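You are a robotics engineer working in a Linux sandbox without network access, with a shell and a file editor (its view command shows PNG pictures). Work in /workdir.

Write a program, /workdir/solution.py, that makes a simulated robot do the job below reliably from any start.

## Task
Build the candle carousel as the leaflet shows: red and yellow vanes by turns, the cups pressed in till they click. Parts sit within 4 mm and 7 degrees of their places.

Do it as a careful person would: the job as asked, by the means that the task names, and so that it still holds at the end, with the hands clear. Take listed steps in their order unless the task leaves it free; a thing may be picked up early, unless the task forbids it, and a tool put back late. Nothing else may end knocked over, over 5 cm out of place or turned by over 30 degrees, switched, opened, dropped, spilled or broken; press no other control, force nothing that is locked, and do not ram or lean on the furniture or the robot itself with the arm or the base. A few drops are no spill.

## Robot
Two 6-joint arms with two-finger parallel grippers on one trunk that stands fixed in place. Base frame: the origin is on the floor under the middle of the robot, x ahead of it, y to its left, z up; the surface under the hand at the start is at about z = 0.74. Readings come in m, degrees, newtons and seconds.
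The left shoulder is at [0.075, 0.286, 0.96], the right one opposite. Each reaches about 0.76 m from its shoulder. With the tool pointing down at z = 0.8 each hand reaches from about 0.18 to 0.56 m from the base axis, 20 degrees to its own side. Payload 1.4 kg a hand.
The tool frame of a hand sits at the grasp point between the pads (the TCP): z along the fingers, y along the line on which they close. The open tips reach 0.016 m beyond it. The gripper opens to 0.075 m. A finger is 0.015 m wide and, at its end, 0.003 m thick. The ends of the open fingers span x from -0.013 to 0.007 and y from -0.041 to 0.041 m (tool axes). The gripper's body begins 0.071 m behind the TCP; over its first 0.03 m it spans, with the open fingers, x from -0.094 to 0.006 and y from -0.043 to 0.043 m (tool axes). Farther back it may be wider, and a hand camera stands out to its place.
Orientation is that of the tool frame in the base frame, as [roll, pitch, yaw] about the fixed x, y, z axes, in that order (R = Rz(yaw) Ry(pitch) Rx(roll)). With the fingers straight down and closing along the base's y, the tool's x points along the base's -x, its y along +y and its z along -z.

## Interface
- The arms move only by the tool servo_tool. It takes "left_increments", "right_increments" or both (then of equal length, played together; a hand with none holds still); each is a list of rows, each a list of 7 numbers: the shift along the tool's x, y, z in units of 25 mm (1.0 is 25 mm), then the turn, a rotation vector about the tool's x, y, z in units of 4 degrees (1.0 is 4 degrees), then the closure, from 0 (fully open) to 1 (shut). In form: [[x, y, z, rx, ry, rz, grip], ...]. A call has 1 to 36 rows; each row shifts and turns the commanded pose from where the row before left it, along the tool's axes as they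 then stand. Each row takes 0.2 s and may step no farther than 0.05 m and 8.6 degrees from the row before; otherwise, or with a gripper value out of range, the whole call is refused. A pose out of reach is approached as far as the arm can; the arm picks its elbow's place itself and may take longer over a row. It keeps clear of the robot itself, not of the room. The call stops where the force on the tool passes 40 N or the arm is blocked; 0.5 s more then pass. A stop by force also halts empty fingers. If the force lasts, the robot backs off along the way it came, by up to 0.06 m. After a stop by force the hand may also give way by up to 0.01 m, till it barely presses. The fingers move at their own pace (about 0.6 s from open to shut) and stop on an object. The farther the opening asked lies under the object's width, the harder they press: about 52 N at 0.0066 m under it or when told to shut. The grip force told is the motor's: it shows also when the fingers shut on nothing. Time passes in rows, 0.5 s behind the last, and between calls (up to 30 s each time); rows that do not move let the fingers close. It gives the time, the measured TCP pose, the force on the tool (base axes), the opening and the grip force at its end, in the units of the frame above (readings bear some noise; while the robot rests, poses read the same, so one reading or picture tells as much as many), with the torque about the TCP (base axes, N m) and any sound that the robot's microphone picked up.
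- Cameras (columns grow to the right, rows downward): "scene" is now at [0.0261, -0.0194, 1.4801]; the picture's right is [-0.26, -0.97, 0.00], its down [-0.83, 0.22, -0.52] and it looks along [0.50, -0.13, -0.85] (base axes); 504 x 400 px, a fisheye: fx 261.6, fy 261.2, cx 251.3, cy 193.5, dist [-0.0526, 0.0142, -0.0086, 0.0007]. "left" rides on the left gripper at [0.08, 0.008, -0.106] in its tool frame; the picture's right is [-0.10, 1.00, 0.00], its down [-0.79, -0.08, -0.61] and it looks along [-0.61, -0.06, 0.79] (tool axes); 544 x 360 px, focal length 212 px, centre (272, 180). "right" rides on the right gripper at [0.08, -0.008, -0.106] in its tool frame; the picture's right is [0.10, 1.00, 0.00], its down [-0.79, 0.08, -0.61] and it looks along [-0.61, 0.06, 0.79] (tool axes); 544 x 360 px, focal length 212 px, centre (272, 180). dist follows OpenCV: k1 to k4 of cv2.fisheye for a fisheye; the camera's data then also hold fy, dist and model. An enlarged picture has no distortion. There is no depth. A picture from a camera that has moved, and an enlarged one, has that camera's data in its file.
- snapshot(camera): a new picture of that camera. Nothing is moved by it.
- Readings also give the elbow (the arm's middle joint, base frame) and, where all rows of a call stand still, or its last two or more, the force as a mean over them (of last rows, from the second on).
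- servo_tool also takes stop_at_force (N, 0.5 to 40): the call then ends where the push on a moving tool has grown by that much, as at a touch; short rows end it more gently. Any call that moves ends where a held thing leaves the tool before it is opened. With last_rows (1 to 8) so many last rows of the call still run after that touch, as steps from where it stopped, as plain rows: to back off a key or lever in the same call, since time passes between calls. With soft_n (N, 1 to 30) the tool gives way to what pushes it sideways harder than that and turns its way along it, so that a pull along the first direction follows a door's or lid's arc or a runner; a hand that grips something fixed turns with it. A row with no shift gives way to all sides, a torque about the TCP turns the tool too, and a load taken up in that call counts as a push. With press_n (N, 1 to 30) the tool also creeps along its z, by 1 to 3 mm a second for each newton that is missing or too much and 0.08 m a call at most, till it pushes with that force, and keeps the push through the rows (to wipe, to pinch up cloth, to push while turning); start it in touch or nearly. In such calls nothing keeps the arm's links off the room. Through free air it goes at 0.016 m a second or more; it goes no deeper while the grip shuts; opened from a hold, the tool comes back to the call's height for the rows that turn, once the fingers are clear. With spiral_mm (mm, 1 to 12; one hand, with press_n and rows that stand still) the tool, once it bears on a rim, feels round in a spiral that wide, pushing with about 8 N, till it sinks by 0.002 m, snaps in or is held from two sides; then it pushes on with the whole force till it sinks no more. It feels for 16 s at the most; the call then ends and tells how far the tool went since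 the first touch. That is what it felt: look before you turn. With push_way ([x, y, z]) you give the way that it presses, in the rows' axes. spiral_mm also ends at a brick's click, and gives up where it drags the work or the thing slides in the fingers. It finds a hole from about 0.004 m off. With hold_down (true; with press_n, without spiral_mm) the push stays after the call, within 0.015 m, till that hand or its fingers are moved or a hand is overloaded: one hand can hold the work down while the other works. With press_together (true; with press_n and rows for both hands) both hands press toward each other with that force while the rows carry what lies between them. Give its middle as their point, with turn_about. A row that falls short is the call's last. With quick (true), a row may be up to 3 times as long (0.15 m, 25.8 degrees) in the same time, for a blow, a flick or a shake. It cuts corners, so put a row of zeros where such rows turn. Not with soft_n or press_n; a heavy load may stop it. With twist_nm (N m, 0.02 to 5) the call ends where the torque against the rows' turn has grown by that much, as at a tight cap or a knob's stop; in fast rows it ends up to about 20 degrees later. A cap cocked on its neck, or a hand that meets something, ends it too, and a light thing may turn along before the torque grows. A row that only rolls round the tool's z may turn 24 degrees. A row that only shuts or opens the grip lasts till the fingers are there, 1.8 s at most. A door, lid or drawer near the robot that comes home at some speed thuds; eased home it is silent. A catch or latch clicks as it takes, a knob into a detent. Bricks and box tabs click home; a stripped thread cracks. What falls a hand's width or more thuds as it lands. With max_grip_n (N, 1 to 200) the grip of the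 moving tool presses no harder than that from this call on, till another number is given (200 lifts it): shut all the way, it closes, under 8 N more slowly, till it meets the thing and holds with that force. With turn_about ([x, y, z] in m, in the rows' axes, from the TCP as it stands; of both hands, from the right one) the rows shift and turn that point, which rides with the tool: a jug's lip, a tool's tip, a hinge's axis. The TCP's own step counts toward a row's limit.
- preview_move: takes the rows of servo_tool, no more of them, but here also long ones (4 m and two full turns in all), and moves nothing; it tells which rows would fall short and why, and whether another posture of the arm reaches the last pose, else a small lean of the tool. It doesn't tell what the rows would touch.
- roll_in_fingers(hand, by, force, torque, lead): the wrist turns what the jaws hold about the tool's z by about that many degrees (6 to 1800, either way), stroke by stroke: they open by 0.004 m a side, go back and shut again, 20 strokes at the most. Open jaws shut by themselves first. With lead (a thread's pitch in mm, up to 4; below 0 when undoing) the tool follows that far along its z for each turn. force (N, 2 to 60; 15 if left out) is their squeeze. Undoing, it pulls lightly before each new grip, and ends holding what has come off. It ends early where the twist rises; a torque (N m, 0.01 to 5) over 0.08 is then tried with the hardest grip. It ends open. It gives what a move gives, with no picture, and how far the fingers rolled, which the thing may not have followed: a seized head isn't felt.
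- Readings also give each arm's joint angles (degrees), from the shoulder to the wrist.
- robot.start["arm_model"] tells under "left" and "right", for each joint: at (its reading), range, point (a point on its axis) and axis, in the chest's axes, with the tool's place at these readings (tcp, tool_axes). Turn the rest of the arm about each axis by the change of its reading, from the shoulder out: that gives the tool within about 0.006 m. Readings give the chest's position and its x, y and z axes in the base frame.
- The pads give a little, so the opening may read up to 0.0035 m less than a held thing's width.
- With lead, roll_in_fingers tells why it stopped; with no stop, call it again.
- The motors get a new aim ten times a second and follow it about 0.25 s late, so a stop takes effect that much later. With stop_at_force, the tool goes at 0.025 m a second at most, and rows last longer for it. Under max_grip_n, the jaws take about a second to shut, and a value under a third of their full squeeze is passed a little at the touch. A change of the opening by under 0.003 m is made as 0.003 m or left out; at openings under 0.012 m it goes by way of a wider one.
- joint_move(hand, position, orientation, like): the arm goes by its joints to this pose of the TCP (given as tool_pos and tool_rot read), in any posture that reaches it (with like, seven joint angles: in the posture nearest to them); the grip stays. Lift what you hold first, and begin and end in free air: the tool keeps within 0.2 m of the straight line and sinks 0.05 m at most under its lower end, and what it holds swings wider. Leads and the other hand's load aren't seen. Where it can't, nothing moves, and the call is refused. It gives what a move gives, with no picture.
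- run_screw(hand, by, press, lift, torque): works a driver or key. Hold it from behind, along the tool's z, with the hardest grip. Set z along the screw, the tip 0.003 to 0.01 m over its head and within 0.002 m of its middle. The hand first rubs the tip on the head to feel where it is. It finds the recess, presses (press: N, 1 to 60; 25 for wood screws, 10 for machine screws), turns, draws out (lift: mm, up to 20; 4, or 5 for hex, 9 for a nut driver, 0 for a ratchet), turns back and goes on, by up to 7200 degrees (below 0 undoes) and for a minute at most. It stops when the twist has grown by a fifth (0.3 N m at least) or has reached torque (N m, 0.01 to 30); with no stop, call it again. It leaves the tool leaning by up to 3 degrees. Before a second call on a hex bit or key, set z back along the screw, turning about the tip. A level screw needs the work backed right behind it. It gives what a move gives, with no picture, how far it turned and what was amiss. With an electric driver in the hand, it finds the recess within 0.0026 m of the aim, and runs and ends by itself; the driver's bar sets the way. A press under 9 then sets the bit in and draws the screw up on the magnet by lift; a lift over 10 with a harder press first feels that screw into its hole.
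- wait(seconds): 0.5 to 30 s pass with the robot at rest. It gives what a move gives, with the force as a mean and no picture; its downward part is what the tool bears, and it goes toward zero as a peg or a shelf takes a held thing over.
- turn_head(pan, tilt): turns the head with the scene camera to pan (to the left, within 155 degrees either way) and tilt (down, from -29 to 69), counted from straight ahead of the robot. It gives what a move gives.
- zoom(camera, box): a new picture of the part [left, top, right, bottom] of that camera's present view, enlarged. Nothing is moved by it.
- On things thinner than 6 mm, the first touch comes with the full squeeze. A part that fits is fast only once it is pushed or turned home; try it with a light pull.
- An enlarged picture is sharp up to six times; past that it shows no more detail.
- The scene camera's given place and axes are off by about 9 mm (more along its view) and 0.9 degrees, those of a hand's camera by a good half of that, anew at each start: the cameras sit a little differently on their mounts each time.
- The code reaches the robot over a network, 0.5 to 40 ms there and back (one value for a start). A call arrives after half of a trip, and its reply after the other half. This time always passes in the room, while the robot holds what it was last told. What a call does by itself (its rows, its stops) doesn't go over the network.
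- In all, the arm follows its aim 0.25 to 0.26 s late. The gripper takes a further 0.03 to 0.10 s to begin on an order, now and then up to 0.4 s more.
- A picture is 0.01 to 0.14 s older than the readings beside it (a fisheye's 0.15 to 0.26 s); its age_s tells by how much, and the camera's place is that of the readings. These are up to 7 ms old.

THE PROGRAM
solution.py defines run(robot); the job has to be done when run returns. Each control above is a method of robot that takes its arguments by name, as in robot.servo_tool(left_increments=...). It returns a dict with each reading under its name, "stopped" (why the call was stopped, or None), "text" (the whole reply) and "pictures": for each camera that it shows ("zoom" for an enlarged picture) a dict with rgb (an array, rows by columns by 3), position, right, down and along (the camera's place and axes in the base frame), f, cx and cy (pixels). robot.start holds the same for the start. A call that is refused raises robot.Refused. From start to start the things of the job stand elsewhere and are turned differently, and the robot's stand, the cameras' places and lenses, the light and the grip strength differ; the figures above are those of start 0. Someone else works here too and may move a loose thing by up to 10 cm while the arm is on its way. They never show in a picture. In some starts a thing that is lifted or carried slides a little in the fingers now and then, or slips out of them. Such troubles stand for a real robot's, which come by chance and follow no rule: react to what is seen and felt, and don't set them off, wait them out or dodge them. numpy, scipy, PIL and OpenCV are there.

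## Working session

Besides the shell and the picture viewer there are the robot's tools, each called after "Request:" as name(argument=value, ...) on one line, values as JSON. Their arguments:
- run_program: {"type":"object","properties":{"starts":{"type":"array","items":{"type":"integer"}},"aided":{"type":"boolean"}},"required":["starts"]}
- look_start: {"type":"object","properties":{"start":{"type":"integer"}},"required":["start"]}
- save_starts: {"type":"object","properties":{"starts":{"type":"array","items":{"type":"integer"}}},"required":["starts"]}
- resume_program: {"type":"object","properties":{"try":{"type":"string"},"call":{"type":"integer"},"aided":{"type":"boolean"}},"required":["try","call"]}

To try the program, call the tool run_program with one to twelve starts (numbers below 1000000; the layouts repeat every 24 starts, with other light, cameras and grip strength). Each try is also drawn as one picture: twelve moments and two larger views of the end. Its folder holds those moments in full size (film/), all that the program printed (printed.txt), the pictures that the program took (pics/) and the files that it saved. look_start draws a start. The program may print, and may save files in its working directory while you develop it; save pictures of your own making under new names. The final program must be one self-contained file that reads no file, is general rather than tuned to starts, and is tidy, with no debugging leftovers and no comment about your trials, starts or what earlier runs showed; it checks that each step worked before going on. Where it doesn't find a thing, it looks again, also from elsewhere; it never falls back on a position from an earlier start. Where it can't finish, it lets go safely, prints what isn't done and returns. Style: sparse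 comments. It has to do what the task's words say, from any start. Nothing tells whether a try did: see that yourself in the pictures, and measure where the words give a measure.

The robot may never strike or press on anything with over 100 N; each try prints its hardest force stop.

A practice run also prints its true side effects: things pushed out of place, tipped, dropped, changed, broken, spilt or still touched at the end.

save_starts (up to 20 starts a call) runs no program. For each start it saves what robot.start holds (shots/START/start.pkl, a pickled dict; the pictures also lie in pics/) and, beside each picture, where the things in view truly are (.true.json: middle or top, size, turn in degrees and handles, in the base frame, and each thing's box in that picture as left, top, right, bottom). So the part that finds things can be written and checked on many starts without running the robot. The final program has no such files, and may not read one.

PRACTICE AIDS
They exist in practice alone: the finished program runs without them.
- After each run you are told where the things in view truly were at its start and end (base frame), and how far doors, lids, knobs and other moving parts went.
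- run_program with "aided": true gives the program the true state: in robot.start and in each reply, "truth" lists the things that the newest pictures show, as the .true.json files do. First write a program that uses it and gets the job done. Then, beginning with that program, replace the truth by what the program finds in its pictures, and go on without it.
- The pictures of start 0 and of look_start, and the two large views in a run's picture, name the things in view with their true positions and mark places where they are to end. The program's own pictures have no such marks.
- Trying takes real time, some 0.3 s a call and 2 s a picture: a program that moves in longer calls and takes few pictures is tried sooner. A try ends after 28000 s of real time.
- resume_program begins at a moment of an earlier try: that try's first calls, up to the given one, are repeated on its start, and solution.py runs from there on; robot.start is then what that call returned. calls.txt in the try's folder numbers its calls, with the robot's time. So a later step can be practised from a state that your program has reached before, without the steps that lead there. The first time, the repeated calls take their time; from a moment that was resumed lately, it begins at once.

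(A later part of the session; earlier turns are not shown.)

```bash
cd /workdir && cat src/k_moves.py
```

```text
# ---------------------------------------------------------------- taking, handing over, fitting

@contextlib.contextmanager
def attempt(*stances):
    """Remembers stances at which there was trouble, so that others are tried next."""
    try:
        yield
    except Trouble:
        for stance in stances:
            stance.arm.failures.append(stance.tool)
        raise


def go(cell, arm, T):
    """Takes the hand to the pose, with the other one out of the way."""
    cell.park(cell.other(arm))
    arm.travel(arm.model.joints_for(T))


def come_to(arm, tool):
    """From BACK before the pose, puts the open fingers round the part."""
    arm.reach(tool @ shift(z=-0.042), (2, 1.5, 4), tool[:3, :3], 3)
    arm.glide(tool, 0.016)
    arm.reach(tool, (1.2, 1.2, 1.5), tool[:3, :3], 4)
    note("at grasp", gap(tool, arm.pose()) * MD)  #D


def close_on(stance, thing):
    arm = stance.arm
    arm.set_opening(0, max_grip_n=45 if thing.name == "cup" else 25)
    arm.width = stance.width
    note("closed", thing.name, arm.opening / MM, stance.width / MM, arm.squeeze)  #D
    if not arm.holding():
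        raise Trouble(f"the fingers missed the {thing.name}")
    arm.load, arm.hold = thing, stance.hold
    thing.state, thing.parent, thing.socket, thing.holder = "held", None, None, None


def let_go(arm, opening):
    arm.load = None
    arm.set_opening(opening)
    arm.glide(arm.pose() @ shift(z=-BACK), 0.02)


def has_moved(thing, planned):
    moved = gap(thing.pose @ frame(thing.shape.centre), planned @ frame(thing.shape.centre))
    return np.linalg.norm(moved[:3]) > 0.012 or np.linalg.norm(moved[3:]) > np.radians(8)


def draw_out(arm):
    """Lifts the load out of its board with a light pull, rocking it so that its peg doesn't bind; tells whether it came."""
    start, peg = arm.pose(), frame(apply(arm.load.pose, [0, 0, 7 * MM]))
    risen, rock = 0.0, 1.5
    while risen < 0.018:
        if rock > 7:
            return False
        rocks = [turn((np.cos(a), np.sin(a), 0.6 * np.cos(2 * a)), rock) for a in np.radians(np.arange(0, 720, 40))] + [np.eye(4)]
        poses = [shift(z=risen + z) @ peg @ R @ inv(peg) @ start for z, R in zip(np.linspace(0.002, 0.009, len(rocks)), rocks)]
        q = arm.model.joints_for(np.array([arm.pose()] + poses))
        q = q[np.isfinite(q).all(1)] + arm.q - q[0]
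        if arm.follow([q[i:i + 2] for i in range(len(q) - 1)], np.zeros(3)):
            return False
        gain = arm.pose()[2, 3] - start[2, 3] - risen
        risen, rock = risen + gain, rock + (gain < 0.004)
        note("drawn", risen / MM, rock, arm.force)  #D
    arm.glide(shift(z=0.03) @ start, 0.012)
    arm.cell.call("wait", seconds=0.5)
    note("bears", arm.force)  #D
    return arm.force[2] > -3.0


def take(cell, stance):
    arm, thing = stance.arm, stance.target
    arm.asked, planned = stance.opening, thing.pose
    go(cell, arm, stance.tool @ shift(z=-BACK))
    look_closer(cell, arm, thing)
    if thing.kind.family != "vane":
        thing.pose = frame(thing.pose[:3, 3], swing(planned[:3, 2], thing.pose[:3, 2]) @ planned[:3, :3])
    for socket in free_sockets(cell, thing.kind):
        if thing.name != "cup" and (np.abs(socket.misfit(thing)) < (5, 3.5, 10)).all():
            return socket.receive(thing)
    if has_moved(thing, planned):
        return
    come_to(arm, thing.pose @ inv(planned) @ stance.tool)
    tool, sag, board = arm.pose(), arm.sag.copy(), thing.holder
    close_on(stance, thing)
    if not board:
        arm.glide(shift(z=0.03) @ arm.pose(), 0.012)
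    elif not draw_out(arm):
        arm.sag = sag
        for height in (0.008, 0.0):
            arm.follow([arm.leg(shift(z=height) @ tool, np.zeros(3))], np.zeros(3))
        cell.forget(thing)
        let_go(arm, stance.opening)
        raise Trouble(f"the {thing.name} sticks in its board")
    look_at_load(cell, arm)


def hand_over(cell, giving, taking):
    giver, taker, thing = giving.arm, taking.arm, giving.arm.load
    go(cell, giver, giving.tool)
    taker.asked = taking.opening
    taker.travel(taker.model.joints_for(thing.pose @ inv(taking.hold) @ shift(z=-BACK)))
    if observe(cell, [taker, giver], {thing: spread(2.5, 3)}, whole_of(thing))[0] < 0.35:
        raise Trouble(f"the {thing.name} isn't where it should be in the fingers")
    come_to(taker, thing.pose @ inv(taking.hold))
    close_on(taking, thing)
    let_go(giver, giving.opening)
    cell.park(giver)
    look_at_load(cell, taker)


def lay_down(cell, stance):
    arm, thing = stance.arm, stance.arm.load

    def over_table(height):
        lowest = apply(stance.tool @ arm.hold, thing.shape.skin(0.004))[:, 2].min()
        return shift(z=max(TABLE_Z - lowest, 0) + height) @ stance.tool

    go(cell, arm, over_table(0.03))
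    look_at_load(cell, arm)
    arm.glide(over_table(0.004), 0.015)
    arm.step(over_table(-0.001), force=np.zeros(3))
    thing.state, thing.look = "loose", None
    let_go(arm, stance.opening)
    cell.forget(thing)
    review(cell)


def push_round(arm, tool, stroke, play):
    come_to(arm, tool)
    way = np.linspace(0, stroke.degrees + play, int(abs(stroke.degrees + play) / 6) + 2)
    stops = [arm.pose()] + [stroke.arc(tool, a) for a in way[1:]]
    why = arm.follow([arm.leg(b, TIP, a) for a, b in zip(stops, stops[1:])])
    stroke.thing.pose = stroke.turn(stroke.degrees) @ stroke.thing.pose
    arm.cell.settle([stroke.thing])
    if why or arm.push() > 8:
        raise Trouble(f"the {stroke.thing.name} doesn't turn")
    arm.step(stroke.arc(tool, stroke.degrees))
    arm.glide(arm.pose() @ shift(z=-BACK))


def crank(cell, family, degrees):
    """Pushes the carousel round, as far toward that as one stroke goes."""
    for most in (80, 60, 40, 30):
        stance = best_crank(cell, family, np.clip(degrees, -most, most))
        if stance:
            break
    else:
        raise Trouble("the carousel can't be turned")
    note("CRANK", degrees, stance.target[0].degrees, stance.target[1], stance.arm.hand, stance.cost, stance.tool[:3, 3], angle(stance.tool[:3, 2], -UP))  #D
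    cell.strokes += 1
    with attempt(stance):
        stance.arm.asked = 0.0
        go(cell, stance.arm, stance.tool @ shift(z=-BACK))
        push_round(stance.arm, stance.tool, *stance.target)
    review(cell)


def slew(cell, stance):
    """Pushes one end of a lying vane round."""
    arm, (stroke, play) = stance.arm, stance.target
    thing, planned = stroke.thing, stroke.thing.pose
    arm.asked = 0.03
    go(cell, arm, stance.tool @ shift(z=-BACK))
    look_closer(cell, arm, thing)
    if has_moved(thing, planned):
        return
    moved = shift(*(thing.middle() - apply(planned, thing.shape.centre))[:2])
    arm.asked, stroke.axis = 0.0, apply(moved, stroke.axis)
    cell.misses[stroke.way] += 1
    try:
        push_round(arm, moved @ stance.tool, stroke, play)
    finally:
        cell.forget(thing)
    review(cell)
    if any(np.linalg.norm(gap(t.pose, planned)[:3]) < 0.025 and angle(t.pose[:3, 0], planned[:3, 0]) < 25
           for t in cell.named(thing.name, "loose")):
        raise Trouble(f"the {thing.name} doesn't turn")
    cell.misses[stroke.way] -= 1


def fetch(cell, stance):
    """Pinches the edge of a far vane's leaf and draws it nearer over the table."""
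    arm, thing = stance.arm, stance.target[0]
    arm.asked = stance.opening
    go(cell, arm, shift(z=0.01) @ stance.tool @ shift(z=-BACK))
    look_closer(cell, arm, thing)
    seen = best_fetch(cell, thing)
    if not seen or seen.arm is not arm or np.linalg.norm(gap(seen.tool, stance.tool) * [1, 1, 1, 0.1, 0.1, 0.1]) > 0.03:
        return
    _, way, pull = seen.target
    level = shift(z=apply(thing.pose, thing.shape.skin(0.004))[:, 2].min() - TABLE_Z)
    cell.forget(thing)
    come_to(arm, level @ way[0])
    for tool in way[1:]:
        arm.glide(level @ tool, 0.012)
        note("swept", gap(level @ tool, arm.pose()) * MD, arm.force, true_of("yellow vane", arm.pose()[:3, 3]))  #D
    arm.set_opening(0, max_grip_n=25)
    note("pinched", arm.opening / MM)  #D
    caught = arm.opening > 0.0007
    if caught:
        arm.glide(shift(*pull) @ arm.pose())
    arm.set_opening(0.016)
    arm.glide(arm.pose() @ shift(z=-BACK))
    if not caught:
        raise Trouble(f"the fingers missed the {thing.name}")
    review(cell)


def above(arm, socket, height):
    """The tool pose at which the load is so high above its seat."""
    seat, part = socket.pose() @ shift(z=height), arm.load.pose
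    if arm.load.kind.family != "vane":
        seat = frame(seat[:3, 3], swing(part[:3, 2], seat[:3, 2]) @ part[:3, :3])
    return seat @ inv(arm.hold)


def sight_socket(cell, arm, lookout, socket, looseness=1.0, height=1.5):
    thing, parent = arm.load, socket.parent
    focus = np.vstack([whole_of(thing), apply(socket.pose(), box_around([0, 0, socket.depth], [0.05, 0.05, 0.02]))])
    scores = observe(cell, [arm, lookout], {parent: standing(parent, height), thing: in_fingers(arm, looseness)}, focus)
    note("misfit", *socket.misfit(thing))  #D
    if min(scores) < 0.3:
        raise Trouble(f"the {(thing if scores[0] > scores[1] else parent).name} doesn't show where it should")


def line_up(arm, socket, gap_mm, tolerance):
    """Brings the load's foot so far over the socket's rim."""
    seated = arm.model.joints_for(above(arm, socket, 0))
    if arm.model.room(seated) < 1 or arm.clearance(seated, arm.width, mate=False)[0] < -MM:
        raise Trouble(f"the {arm.load.name} can't be fitted as it is held")
    done = arm.reach(above(arm, socket, socket.depth + gap_mm * MM), (tolerance, tolerance, 1.5), point=arm.hold[:3, 3])
    note("over", done, *socket.misfit(arm.load))  #D


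def enter(arm, socket):
    """Lowers the load's foot past the rim; if it stays on the rim, rubs it round lightly. Tells whether it went in."""
    foot, rim = arm.hold[:3, 3], socket.depth / MM

    def inside():
        return socket.misfit(arm.load)[1] < rim - 3.5

    for sunk in (2, 5, 7):
        if not inside():
            arm.step(above(arm, socket, (rim - sunk) * MM), foot, np.zeros(3))
            note("enter", *socket.misfit(arm.load), "F", arm.force)  #D
    for radius in (0.9, 1.8):
        if not inside():
            middle = above(arm, socket, (socket.misfit(arm.load)[1] - 0.5) * MM)
            stops = [arm.pose()] + [shift(*xy) @ middle for xy in circle(0, 0, radius * MM, 5)[[0, 2, 4, 1, 3]]] + [middle]
            arm.follow([arm.leg(b, foot, a) for a, b in zip(stops, stops[1:])], -2 * UP)
            note("rubbed", *socket.misfit(arm.load), "F", arm.force)  #D
    return inside()


def lower(arm, socket):
    for left in np.arange(0, socket.misfit(arm.load)[1] - 1, 20)[::-1]:
        arm.step(above(arm, socket, left * MM), arm.hold[:3, 3], np.zeros(3), 14)
    note("down", *socket.misfit(arm.load), "F", arm.force)  #D


def press_in(cell, arm, socket):
    """Pushes a cup harder and harder till it clicks."""
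    lower(arm, socket)
    rest, clicks = arm.q + arm.sag, cell.clicks
    for force in (9, 15, 21, 27, 35):
        why = arm.play([rest + arm.give(-force * UP)], 0.016)
        note("bear", force, *socket.misfit(arm.load), "F", arm.force)  #D
        if why or cell.clicks > clicks:
            break
    arm.play([rest], 0.025)
    arm.ease()
    note("rest", *socket.misfit(arm.load), "F", arm.force)  #D
    if cell.clicks == clicks and socket.misfit(arm.load)[1] < 5:
        raise Trouble("the cup doesn't click")
    return cell.clicks > clicks


def slide_home(cell, arm, lookout, socket):
    """Lowers the load to its seat and sees that it hasn't slid in the fingers instead; tells whether it is home."""
    for _ in range(3):
        lower(arm, socket)
        rest = arm.q + arm.sag
        for force in (3, 6, 10):
            why = arm.play([rest + arm.give(-force * UP)], 0.012)
            note("bear", force, *socket.misfit(arm.load), "F", arm.force)  #D
            if why or socket.misfit(arm.load)[1] < 1:
                break
        arm.ease()
        sight_socket(cell, arm, lookout, socket, 0.6, 0.15)
        beside, high, _ = socket.misfit(arm.load)
        if not 3.3 < high < socket.depth / MM - 3.5:
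            return high < 3.5 and beside < 8
    return False


def fit(cell, stance):
    arm, socket, thing = stance.arm, stance.target, stance.arm.load
    go(cell, arm, shift(z=socket.depth + HOVER) @ stance.tool)
    line_up(arm, socket, 14, 2)
    lookout = post_lookout(cell, arm, socket.rim(), [thing, socket.parent])
    sight_socket(cell, arm, lookout, socket)
    for aside in (0, 0, 1.6, -1.6, 3, -3):
        aimed = Socket(socket.parent, socket.seat @ shift(y=aside * MM), socket.depth)
        line_up(arm, aimed, 6, 1.2)
        sight_socket(cell, arm, lookout, aimed, 0.5, 0.8)
        line_up(arm, aimed, 2, 0.6)
        if enter(arm, aimed) and (press_in(cell, arm, aimed) if thing.name == "cup" else slide_home(cell, arm, lookout, aimed)):
            break
        arm.ease()
        arm.glide(shift(z=socket.depth + 0.007 - socket.misfit(thing)[1] * MM) @ arm.pose(), 0.012)
    else:
        raise Trouble(f"the {thing.name} doesn't go into its place")
    socket.receive(thing)
    cell.strokes = 0
    let_go(arm, stance.opening)
```

```bash
cd /workdir && cat src/l_job.py
```

```text
# ---------------------------------------------------------------- the job

PATIENCE, AWKWARD = 20, 2.1


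class Impasse(Trouble):
    """A trouble that trying again is unlikely to mend."""


def advance(cell, kind):
    """Does the next thing toward fitting a part of that kind."""
    if not cell.named(kind.name, "held") + cell.named(kind.name, "loose"):
        look_around(cell, kind)
    things = cell.named(kind.name, "held") or cell.named(kind.name, "loose")
    if not things:
        raise Impasse(f"no {kind.name} is to be seen")
    route = best_route(cell, things, free_sockets(cell, kind))
    if kind.family == "vane" and (not route.start or route.start.cost > AWKWARD):
        for thing in things:
            stance = thing.state == "loose" and not thing.holder and best_slew(cell, thing)
            if stance:
                note("SLEW", thing.middle(), heading(thing.pose[:, 0]), stance.arm.hand, stance.cost, stance.target[0].degrees, stance.target[1], route.start and route.start.cost)  #D
                with attempt(stance):
                    return slew(cell, stance)
    if not route.start:
        for thing in things:
            stance = kind.family == "vane" and thing.state == "loose" and thing.middle()[0] > 0.62 and best_fetch(cell, thing)
            if stance:
                note("FETCH", thing.middle(), heading(thing.pose[:, 0]), stance.target[2])  #D
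                return fetch(cell, stance)
        raise Impasse(f"there is no way to bring the {kind.name} to its place")
    start, end = route.start, route.end or route.stop  #D
    note("ROUTE", kind.name, route.cost, things[0].state, start.arm.hand, start.cost, inv(start.hold)[:3, 3] / MM, "meet" if route.meeting else "stop" if route.stop else "", end.arm.hand, end.cost, end.crank, "lean", angle(start.tool[:3, 2], -UP), angle(end.tool[:3, 2], -UP))  #D
    if route.end and route.end.crank:
        crank(cell, kind.family, route.end.crank)
    elif things[0].state == "loose":
        with attempt(route.start):
            take(cell, route.start)
    elif route.meeting:
        with attempt(*route.meeting):
            hand_over(cell, *route.meeting)
    elif route.stop:
        with attempt(route.stop):
            lay_down(cell, route.stop)
    else:
        with attempt(route.end):
            fit(cell, route.end)
        review(cell)


def recover(cell):
    """Backs the hands off, finds out what they still hold, and looks at the table afresh."""
    for arm in sorted(cell.arms, key=lambda arm: arm.load is not None):
        with contextlib.suppress(Trouble):
            if arm.load and not arm.holding():
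                cell.forget(arm.load)
                arm.load = None
            if not arm.load and arm.asked < arm.opening - 0.001:
                arm.set_opening(arm.opening + SPARES[1])
            arm.retreat()
        if arm.load:
            try:
                look_at_load(cell, arm)
            except Trouble:
                cell.forget(arm.load)
                arm.load = None
                arm.set_opening(arm.opening + SPARES[1])
    review(cell)


def undone(cell):
    kinds = KINDS.values()
    kinds = [kind for kind in kinds if kind.family not in SKIP]  #D
    return [kind for kind in kinds if len(cell.named(kind.name, "set")) < kind.count]


def empty_hands(cell):
    """Lays down whatever is still held."""
    for arm in cell.arms:
        for _ in range(2):
            with contextlib.suppress(Trouble):
                arm.retreat()
                if arm.load:
                    lay_down(cell, best_route(cell, [arm.load], []).stop or low_stop(cell, arm))


def persist(step, cell):
    for chances_left in (2, 1, 0):
        try:
            return step(cell)
        except Trouble as trouble:
            note("TROUBLE again", trouble)  #D
            if not chances_left:
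                raise


def build(cell):
    """Fits the parts in the leaflet's order; a kind that makes no headway for long is left out."""
    effort = collections.Counter()
    while True:
        tasks = {kind: (kind, len(cell.named(kind.name, "set"))) for kind in KINDS.values()}
        kinds = [t.kind for t in cell.named("", "held")] or [k for k in undone(cell) if effort[tasks[k]] < PATIENCE]
        if not kinds or effort[tasks[kinds[0]]] > PATIENCE:
            return
        task = tasks[kinds[0]]
        effort[task] += 1
        try:
            checkpoint(cell)  #D
            if effort[task] > PATIENCE:
                empty_hands(cell)
            else:
                advance(cell, kinds[0])
        except Trouble as trouble:
            print(trouble)
            note("TROUBLE", trouble)  #D
            if isinstance(trouble, Impasse):
                effort[task] = min(effort[task] + 4, PATIENCE)
            persist(recover, cell)


def finish(cell):
    empty_hands(cell)
    for arm in cell.arms:
        with contextlib.suppress(Trouble):
            cell.park(arm)


def get_ready(cell):
    review(cell)
    for arm in cell.arms:
        calibrate(cell, arm)


def run(robot):
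    cell = Cell(robot)
    try:
        persist(get_ready, cell)
        build(cell)
    except Trouble as trouble:
        print(trouble)
    finish(cell)
    missing = [f"{kind.count - len(cell.named(kind.name, 'set'))} x {kind.name}" for kind in undone(cell)]
    print("Not fitted: " + ", ".join(missing) if missing else "The carousel is built.")
```

```bash
cd /workdir && cat src/a_geom.py src/b_parts.py
```

```text
"""Builds the candle carousel: turntable, pumpkins, cups, candles, hub, red vanes, yellow vanes."""
import collections
import contextlib
import functools
import itertools

import cv2
import numpy as np
from scipy.sparse.csgraph import dijkstra
from scipy.spatial.distance import cdist
from scipy.spatial.transform import Rotation

MM = 1e-3
TABLE_Z = 0.74
UP = np.array([0.0, 0.0, 1.0])
HANDS = ("left", "right")


# ---------------------------------------------------------------- rigid motions

def unit(v):
    v = np.asarray(v, float)
    return v / (np.linalg.norm(v, axis=-1, keepdims=True) + 1e-12)


def cross(a, b):
    a, b = np.asarray(a), np.asarray(b)
    return a[..., [1, 2, 0]] * b[..., [2, 0, 1]] - a[..., [2, 0, 1]] * b[..., [1, 2, 0]]


def skew(v):
    return np.array([[0, -v[2], v[1]], [v[2], 0, -v[0]], [-v[1], v[0], 0.0]])


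def exp_rot(v):
    return cv2.Rodrigues(np.array(v, float))[0]


def log_rot(R):
    v = 0.5 * np.array([R[2, 1] - R[1, 2], R[0, 2] - R[2, 0], R[1, 0] - R[0, 1]])
    s, c = np.linalg.norm(v), 0.5 * (np.trace(R) - 1)
    if c < -0.9:
        return Rotation.from_matrix(R).as_rotvec()
    return v * (np.arctan2(s, c) / s if s > 1e-9 else 1.0)


def frame(p=(0, 0, 0), R=None):
    T = np.eye(4)
    T[:3, 3] = p
    if R is not None:
        T[:3, :3] = R
    return T


def turn(axis, degrees):
    axis = np.eye(3)["xyz".index(axis)] if isinstance(axis, str) else unit(axis)
    return frame(R=exp_rot(axis * np.radians(degrees)))


def shift(x=0.0, y=0.0, z=0.0):
    return frame((x, y, z))


def inv(T):
    return frame(-T[:3, :3].T @ T[:3, 3], T[:3, :3].T)


def apply(T, P):
    return np.asarray(P) @ T[:3, :3].T + T[:3, 3]


def nudge(T, d):
    """T shifted by d[:3] and turned about its own origin by d[3:], both in the outer axes."""
    return frame(T[:3, 3] + d[:3], exp_rot(d[3:]) @ T[:3, :3])


def gap(A, B):
    """The nudge that takes B to A."""
    return np.concatenate([A[:3, 3] - B[:3, 3], log_rot(A[:3, :3] @ B[:3, :3].T)])


def angle(a, b):
    return float(np.degrees(np.arccos(np.clip(unit(a) @ unit(b), -1, 1))))


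def swing(a, b):
    """The shortest rotation that takes direction a to direction b."""
    axis = cross(unit(a), unit(b))
    if np.linalg.norm(axis) < 1e-9:
        axis = cross(a, [0.48, 0.6, 0.64])
    return exp_rot(unit(axis) * np.radians(angle(a, b)))


def heading(v):
    return float(np.degrees(np.arctan2(v[1], v[0])))


def wrap(degrees, period=360.0):
    return (degrees + period / 2) % period - period / 2


def spread(mm, degrees):
    """Information matrix of a pose known to so many mm and degrees."""
    s = np.concatenate([np.broadcast_to(mm, 3) * MM, np.radians(np.broadcast_to(degrees, 3))])
    return np.diag(1 / s ** 2)


# ---------------------------------------------------------------- solids

class Outline:
    """Signed distance to a plane polygon, from a table."""

    def __init__(self, polygon):
        self.lo = polygon.min(0) - 0.004
        self.hi = polygon.max(0) + 0.004
        self.cell = max(0.2 * MM, (self.hi - self.lo).max() / 700)
        mask = np.zeros(np.ceil((self.hi - self.lo) / self.cell).astype(int)[::-1] + 2, np.uint8)
        cv2.fillPoly(mask, [np.round((polygon - self.lo) / self.cell * 16).astype(np.int32)], 1, shift=4)
        self.table = self.cell * (cv2.distanceTransform(1 - mask, cv2.DIST_L2, 5)
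                                  - cv2.distanceTransform(mask, cv2.DIST_L2, 5) + mask)

    def __call__(self, x, y):
        cx, cy = np.clip(x, self.lo[0], self.hi[0]), np.clip(y, self.lo[1], self.hi[1])
        d = self.table[((cy - self.lo[1]) / self.cell + 0.5).astype(int), ((cx - self.lo[0]) / self.cell + 0.5).astype(int)]
        out = np.hypot(x - cx, y - cy)
        return np.where(out > 0, np.maximum(np.hypot(out, d), out + 0.004), d)


class Solid:
    """Vertices, and edges with the normals of their two faces; a sharp edge shows also inside the silhouette."""
    outline, rough = None, 0.15 * MM

    def finish(self, paint, vertices, edges, first, second, sharp, place=None):
        self.paint = paint
        self.place = np.eye(4) if place is None else place
        self.back = inv(self.place)
        R = self.place[:3, :3]
        self.vertices = apply(self.place, vertices)
        self.edges, self.sharp = np.array(edges), np.array(sharp, bool)
        self.first, self.second = np.array(first) @ R.T, np.array(second) @ R.T

    def seen_edges(self, eye):
        """Edges that face the eye, and for those on the silhouette the outward normal."""
        ray = eye - self.vertices[self.edges].mean(1)
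        a, b = (self.first * ray).sum(1) > 0, (self.second * ray).sum(1) > 0
        keep = (a != b) | (self.sharp & a)
        return np.nonzero(keep)[0], ((self.first + self.second) * (a != b)[:, None])[keep]

    def skin(self, spacing):
        ends = self.vertices[self.edges]
        n = int(np.linalg.norm(ends[:, 1] - ends[:, 0], axis=1).max() / spacing * 2) + 2
        t = np.linspace(0, 1, n)[:, None, None]
        P = (ends[:, 0] * (1 - t) + ends[:, 1] * t).reshape(-1, 3)
        return P[np.unique(np.round(P / spacing).astype(int), axis=0, return_index=True)[1]]


class Lathe(Solid):
    """A profile of (radius, height, sharp) in mm, from the axis below to the axis above, true to `rough` mm."""

    def __init__(self, paint, profile, sides=48, rough=0.15):
        profile, self.rough = np.array(profile, float), rough * MM
        self.profile = p = profile[:, :2] * MM
        step = np.diff(p, axis=0)
        normal = unit(np.c_[step[:, 1], -step[:, 0]])
        phi = np.arange(sides) * 2 * np.pi / sides

        def around(rz, at):
            return np.c_[rz[0] * np.cos(at), rz[0] * np.sin(at), np.full(sides, rz[1])]

        k, half = np.arange(sides), np.pi / sides
        edges, first, second, sharp = [], [], [], []
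        for i in range(len(p) - 1):
            edges.append(np.c_[i * sides + k, (i + 1) * sides + k])
            first.append(around(normal[i], phi - half))
            second.append(around(normal[i], phi + half))
            sharp += [False] * sides
            if i:
                edges.append(np.c_[i * sides + k, i * sides + (k + 1) % sides])
                first.append(around(normal[i - 1], phi + half))
                second.append(around(normal[i], phi + half))
                sharp += [profile[i, 2] > 0] * sides
        self.finish(paint, np.vstack([around(rz, phi) for rz in p]), np.vstack(edges), np.vstack(first),
                    np.vstack(second), sharp)

    def distance(self, P):
        if self.outline is None:
            self.outline = Outline(np.vstack([self.profile, self.profile[::-1] * [-1, 1]]))
        return self.outline(np.hypot(P[..., 0], P[..., 1]), P[..., 2])


class Plate(Solid):
    """An anticlockwise polygon in mm with a thickness, set at a place."""

    def __init__(self, paint, polygon, thickness, place=None, sharp=True):
        self.polygon = p = np.array(polygon, float) * MM
        self.half = thickness * MM / 2
        n = len(p)
        step = np.roll(p, -1, 0) - p
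        side = unit(np.c_[step[:, 1], -step[:, 0], np.zeros(n)])
        before, top = np.roll(side, 1, 0), np.tile(UP, (n, 1))
        k = np.arange(n)
        corners = (side * before).sum(1) < 0.5
        self.finish(paint, np.vstack([np.c_[p, np.full(n, z)] for z in (-self.half, self.half)]),
                    np.vstack([np.c_[k, (k + 1) % n], n + np.c_[k, (k + 1) % n], np.c_[k, k + n]]),
                    np.vstack([side, side, side]), np.vstack([-top, top, before]),
                    np.concatenate([np.full(2 * n, sharp), corners & sharp]), place)

    def distance(self, P):
        if self.outline is None:
            self.outline = Outline(self.polygon)
        P = apply(self.back, P)
        a, b = self.outline(P[..., 0], P[..., 1]), np.abs(P[..., 2]) - self.half
        return np.hypot(np.maximum(a, 0), np.maximum(b, 0)) + np.minimum(np.maximum(a, b), 0)


class Finger(Solid):
    """Sections of (z, front x, back x, thickness) in mm from root to tip; the inner face lies at y = side * inner."""

    def __init__(self, sections, inner, side):
        self.sections, self.inner, self.side = np.array(sections, float) * MM, inner, side
        rings = np.array([[(xf, inner, z), (xf, inner + t, z), (xb, inner + t, z), (xb, inner, z)]
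                          for z, xf, xb, t in self.sections])
        faces = unit(cross(np.roll(rings, -1, 1)[:-1] - rings[:-1], rings[1:] - rings[:-1]))
        faces = np.concatenate([faces, np.tile(UP, (1, 4, 1))])
        edges, first, second = [], [], []
        for i, k in itertools.product(range(len(rings) - 1), range(4)):
            edges += [(4 * i + k, 4 * i + 4 + k), (4 * i + 4 + k, 4 * i + 4 + (k + 1) % 4)]
            first += [faces[i, k]] * 2
            second += [faces[i, k - 1], faces[i + 1, k]]
        flip = np.array([1, side, 1])
        self.finish("hand", rings.reshape(-1, 3) * flip, edges, first * flip, second * flip, [False] * len(edges))

    def distance(self, P):
        x, y, z = P[..., 0], P[..., 1] * self.side - self.inner, P[..., 2]
        front, back, thick = (np.interp(z, self.sections[:, 0], self.sections[:, i]) for i in (1, 2, 3))
        d = np.array([np.maximum(x - front, 0.7 * (back - x)), np.maximum(-y, 0.93 * (y - thick)),
                      np.maximum(z - self.sections[-1, 0], self.sections[0, 0] - z)])
        return np.sqrt((np.maximum(d, 0) ** 2).sum(0)) + np.minimum(d.max(0), 0)


class Mouths(Solid):
    """Rims of holes in a top face, as anticlockwise polygons in mm."""

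    def __init__(self, polygons, z):
        n = len(polygons[0])
        k = np.arange(n)
        self.vertices = np.vstack([np.c_[p, np.full(n, z)] for p in polygons]) * MM
        self.edges = np.vstack([i * n + np.c_[k, (k + 1) % n] for i in range(len(polygons))])
        self.paint = "hole"

    def seen_edges(self, eye):
        keep = np.nonzero(unit(eye - self.vertices[self.edges[:, 0]])[:, 2] > 0.2)[0]
        step = self.vertices[self.edges[keep, 1]] - self.vertices[self.edges[keep, 0]]
        return keep, cross(step, UP)


class Shape:
    def __init__(self, solids, mouths=()):
        self.solids = list(solids)
        self.drawn = self.solids + list(mouths)
        corners = np.vstack([s.vertices for s in self.solids])
        self.centre = (corners.min(0) + corners.max(0)) / 2
        self.half = (corners.max(0) - corners.min(0)) / 2
        self.radius = np.linalg.norm(corners - self.centre, axis=1).max()
        self.skins = {}

    def distance(self, P):
        return np.min([s.distance(P) for s in self.solids], axis=0)

    def skin(self, spacing):
        if spacing not in self.skins:
            self.skins[spacing] = np.vstack([s.skin(spacing) for s in self.solids])
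        return self.skins[spacing]

    def blocks(self, eye, P, skip=1.5 * MM, depth=0.25 * MM):
        """Which points are hidden from the eye by this shape."""
        length = np.linalg.norm(eye - P, axis=1)
        ray = (eye - P) / length[:, None]
        mid = ((self.centre - P) * ray).sum(1)
        half = np.sqrt(np.maximum(self.radius ** 2 - ((self.centre - P) ** 2).sum(1) + mid ** 2, 0))
        t, end = np.maximum(mid - half, skip), np.minimum(mid + half, length)
        hidden = np.zeros(len(P), bool)
        live = np.nonzero(t < end)[0]
        for step in range(40):
            if not len(live):
                break
            d = self.distance(P[live] + ray[live] * t[live, None])
            hidden[live[d < -depth]] = True
            t[live] += np.maximum(d, (0.8 + 0.06 * step) * MM)
            live = live[(d >= -depth) & (t[live] < end[live])]
        return hidden


def circle(x, y, r, sides=24):
    phi = np.arange(sides) * 2 * np.pi / sides
    return np.c_[x + r * np.cos(phi), y + r * np.sin(phi)]


def oblong(x, y, length, width):
    return np.array([[-1, -1], [1, -1], [1, 1], [-1, 1]]) * [length / 2, width / 2] + [x, y]


def ring_of(polygon, count):
    return [polygon @ turn("z", 360 * i / count)[:2, :2].T for i in range(count)]


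# ---------------------------------------------------------------- the kit, in mm; a part's origin is its foot

def rounded(length, width, r):
    corners = ((1, 1), (-1, 1), (-1, -1), (1, -1))
    return np.vstack([circle(sx * (length / 2 - r), sy * (width / 2 - r), r, 16)[np.arange(4 * i, 4 * i + 5) % 16]
                      for i, (sx, sy) in enumerate(corners)])


def board(length, width, holes, radius):
    return Shape([Plate("wood", rounded(length, width, 9.5), 20, shift(z=0.01))],
                 [Mouths([circle(holes, y, radius) for y in (-75, 0, 75)], 20)])


def row_of(x, z):
    return [shift(x * MM, y * MM, z * MM) for y in (-75, 0, 75)]


def around(x, z, count):
    return [turn("z", 360 * i / count) @ shift(x * MM, 0, z * MM) for i in range(count)]


LEAF_SIDE = [(0, 7.8), (1.2, 12), (3, 13.8), (5.5, 14.1), (10, 12.7), (14.5, 11.6), (17.5, 12.6), (21, 17.2), (23.5, 21),
             (26, 21.9), (29, 20.3), (33, 17.5), (36.5, 17.2), (40, 19.7), (43, 22.7), (45.5, 23.9), (48, 22.9),
             (52, 18.9), (56, 16), (60, 16.2), (65, 17.7), (68, 17.3), (71, 13.8), (74.5, 6), (78, 0.9), (82, 1.1)]
LEAF = shift(26.6 * MM, 0, 27.2 * MM) @ turn("x", -30.5)


def vane(colour):
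    stem = [(-3.8, 0), (3.8, 0), (4.6, 0.9), (4.6, 14.2), (18.2, 14.2), (36, 23.1), (36, 30.8), (-5.9, 30.9), (-5.9, 14.2),
            (-4.6, 14.2), (-4.6, 0.9)]
    leaf = [(x, -y) for x, y in LEAF_SIDE] + [(85.6, 0)] + LEAF_SIDE[::-1]
    return Shape([Plate("wood", stem, 4.8, turn("x", 90)), Plate(colour, leaf, 1.5, LEAF, sharp=False)])


BASE = Shape([Lathe("wood", [(0, 3, 0), (122, 3, 0), (122, 20, 1), (0, 20, 0)], 96),
              Lathe("metal", [(0, 20, 0), (8.15, 20, 1), (8.15, 23.4, 1), (2.8, 23.4, 0), (2.8, 91, 0), (0.8, 98, 0),
                              (0, 98, 0)], 24)],
             [Mouths(ring_of(circle(96.1, 0, 5.5), 3), 20)])
TURNTABLE = Shape([Lathe("green", [(0, 0, 0), (61, 0, 1), (61, 12, 1), (0, 12, 0)]),
                   Lathe("wood", [(0, 12, 0), (10.6, 12, 1), (10.3, 87, 0), (11.6, 95, 0), (10.3, 101, 0), (10, 159.3, 0),
                                  (8.5, 164, 0), (11, 170.3, 0), (11, 175.2, 1), (6, 175.2, 1), (6, 189.3, 0), (4.8, 191.2, 1),
                                  (0, 191.2, 0)], rough=0.25)],
                  [Mouths(ring_of(circle(41, 0, 4.7), 3), 12)])
PUMPKIN = Shape([Lathe("orange", [(0, 15, 0), (10, 15, 0), (12.9, 17, 0), (15.2, 21, 0), (16.3, 25, 0), (16.3, 29, 0),
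                                  (15.6, 33, 0), (13.4, 37, 0), (10.5, 39.4, 0), (7, 40, 0), (0, 38, 0)], 24, 0.7),
                 Lathe("wood", [(0, 0, 0), (3.2, 0, 0), (4, 1, 0), (4, 11.2, 0), (11, 11.2, 1), (11, 15.2, 1), (0, 15.2, 0)]),
                 Lathe("stalk", [(0, 38, 0), (2.9, 39, 0), (1.7, 45, 0), (0, 48, 0)], 12, 1.2)])
CUP = Shape([Lathe("brass", [(0, 0, 0), (4.2, 0, 0), (5, 1.2, 0), (5, 11, 0), (16.7, 11, 0), (19, 13.6, 1), (12, 15.6, 1),
                             (12, 34.6, 1), (9.3, 34.6, 1), (8.35, 33.6, 1), (8.35, 18.6, 1), (0, 18.6, 0)])])
CANDLE = Shape([Lathe("wax", [(0, 0, 0), (7.2, 0, 0), (8, 1, 0), (8, 72.5, 0), (7.2, 73.7, 1), (0, 74, 0)], 32),
                Lathe("wick", [(0, 74, 0), (0.6, 74, 0), (0.6, 82, 0), (0, 82, 0)], 6)])
HUB = Shape([Lathe("wood", [(0, 0, 0), (29, 0, 0), (29, 16.6, 1), (0, 16.6, 0)]),
             Lathe("dark", [(0, 16.6, 0), (9.6, 16.6, 1), (7, 21, 0), (10.9, 26, 0), (10.9, 30, 0), (9, 31, 0),
                            (8.4, 39.7, 0), (0.3, 48, 0), (0, 48, 0)], 24, 0.3)],
            [Mouths(ring_of(oblong(20.6, 0, 9.3, 5.3), 6), 16.6)])
LEAFLET = Shape([Plate("paper", [(0, 0), (175, 0), (175, 260), (148, 260)], 424, turn("x", 90))])
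BOARDS = {board(200, 220, -75, 5.3): {"cup": row_of(-75, 9.5), "candle": row_of(-17, 6), "vane": row_of(36, 6)},
          board(120, 200, -34.6, 4.2): {"pumpkin": row_of(-34.6, 9.3), "vane": row_of(27, 6)}}


class Kind:
    """`paint` finds it, in a patch of at least `area` mm2 about `spot`. It lies at one of the `rests`, given as roll and
    pitch, or near one of the `leanings`; a turn by `period` about its axis doesn't show."""

    def __init__(self, name, shape, count, paint, area, spot, rests, leanings, period=None):
        self.name, self.shape, self.count, self.paint, self.area = name, shape, count, paint, area
        self.spot, self.period, self.family = np.array(spot) * MM, period, name.split()[-1]
        self.rests, self.leanings = ([r if np.ndim(r) else (r, 0) for r in rolls] for rolls in (rests, leanings))


VANE_LIES = ([(41, 10.5), (53, 6)],
             [(0, 0), (25, 5), (85, 5), (120, 0), (150, 0), (180, 0), (-144, 0), (-90, 0), (-45, 10), (30, -15), (60, -15),
              (100, -15), (-120, -15), (-170, -15)])
KINDS = {k.name: k for k in (
    Kind("turntable", TURNTABLE, 1, "green", 2500, (0, 0, 12), (0, 106), (), 120),
    Kind("pumpkin", PUMPKIN, 3, "orange", 250, (0, 0, 28), (0, 72), (100, 138)),
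    Kind("cup", CUP, 3, "brass", 200, (0, 0, 19), (0, 42, 108, 180), (25, 75)),
    Kind("candle", CANDLE, 3, "white", 150, (0, 0, 55), (0, 90), (75, 105)),
    Kind("hub", HUB, 1, "wood", 700, (0, 0, 14), (0, 90, 132), (), 60),
    Kind("red vane", vane("red"), 3, "red", 200, (68, 0, 28), *VANE_LIES),
    Kind("yellow vane", vane("yellow"), 3, "yellow", 200, (68, 0, 28), *VANE_LIES))}

FINGER = [(-30, 9.1, -37.2, 12.8), (-13.2, 8.5, -27.3, 6.5), (16, 6.8, -6, 2.55)]
FINGER_ROOT = [(-70, 9, -94, 28), (-58, 8.5, -88, 24), (-48, 8.5, -62, 20)]
FULL_OPENING = 0.075


def fingers(opening, whole=False):
    return Shape([Finger(FINGER_ROOT * whole + FINGER, opening / 2 + 0.7 * MM, side) for side in (1, -1)])


# ---------------------------------------------------------------- colours

WOOD_RGB, TABLE_RGB = np.array([200, 168, 124]), np.array([128, 97, 76])
# From pale to deep, as log(red / green) and log(green / blue), and the width of that band.
TINTS = {"wood": (0.13, 0.24, 0.25, 0.55, 0.06), "yellow": (0.17, 0.5, 0.28, 1.35, 0.065),
         "orange": (0.45, 0.44, 0.76, 1.42, 0.1), "red": (0.42, 0.0, 1.25, 0.25, 0.12),
         "green": (-0.05, 0.25, -0.16, 0.65, 0.08), "brass": (0.15, 0.6, 0.6, 1.7, 0.17),
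         "white": (0.0, 0.02, 0.08, 0.15, 0.06), "wax": (0.0, 0.02, 0.18, 0.27, 0.05),
         "paper": (-0.02, -0.08, 0.04, 0.02, 0.07), "stalk": (0.15, 0.3, 0.4, 0.5, 0.1)}


def tint(paint, rgb, slack=1.0):
    """How well the colours pass for that paint, from 0 to 1."""
    u0, v0, u1, v1, width = TINTS[paint]
    c = np.log(rgb + 4)
    u, v, du, dv = c[..., 0] - c[..., 1] - u0, c[..., 1] - c[..., 2] - v0, u1 - u0, v1 - v0
    t = np.clip((u * du + v * dv) / (du * du + dv * dv), 0, 1)
    return 1 / (1 + (((u - t * du) ** 2 + (v - t * dv) ** 2) / (slack * width) ** 2) ** 2)


def plausible(paint, inner, outer, rim):
    """How likely an edge with these colours on its two sides is one of that paint."""
    if paint == "hole":
        return (inner.sum(-1) < 0.85 * outer.sum(-1)) * 1.0
    if paint == "hand":
        grey = np.abs(inner[..., 0] - inner[..., 2]) < 15 + 0.25 * inner[..., 0]
        return np.where(inner.sum(-1) < outer.sum(-1), 1.0, 0.3) * np.where(grey, 1.0, 0.3)
    if paint not in TINTS:
        return np.ones(inner.shape[:2])
    mine, beyond = tint(paint, inner, 1.3), tint(paint, outer)
    if paint == "brass":
        mine = np.maximum(mine, inner[..., 0] > 225)
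    if paint == "wood":
        return 0.35 + 0.65 * np.where(rim, mine, np.maximum(mine, beyond))
    return (0.15 + 0.85 * np.where(rim, mine, np.maximum(mine, beyond))) * (1 - 0.4 * beyond * rim)
```

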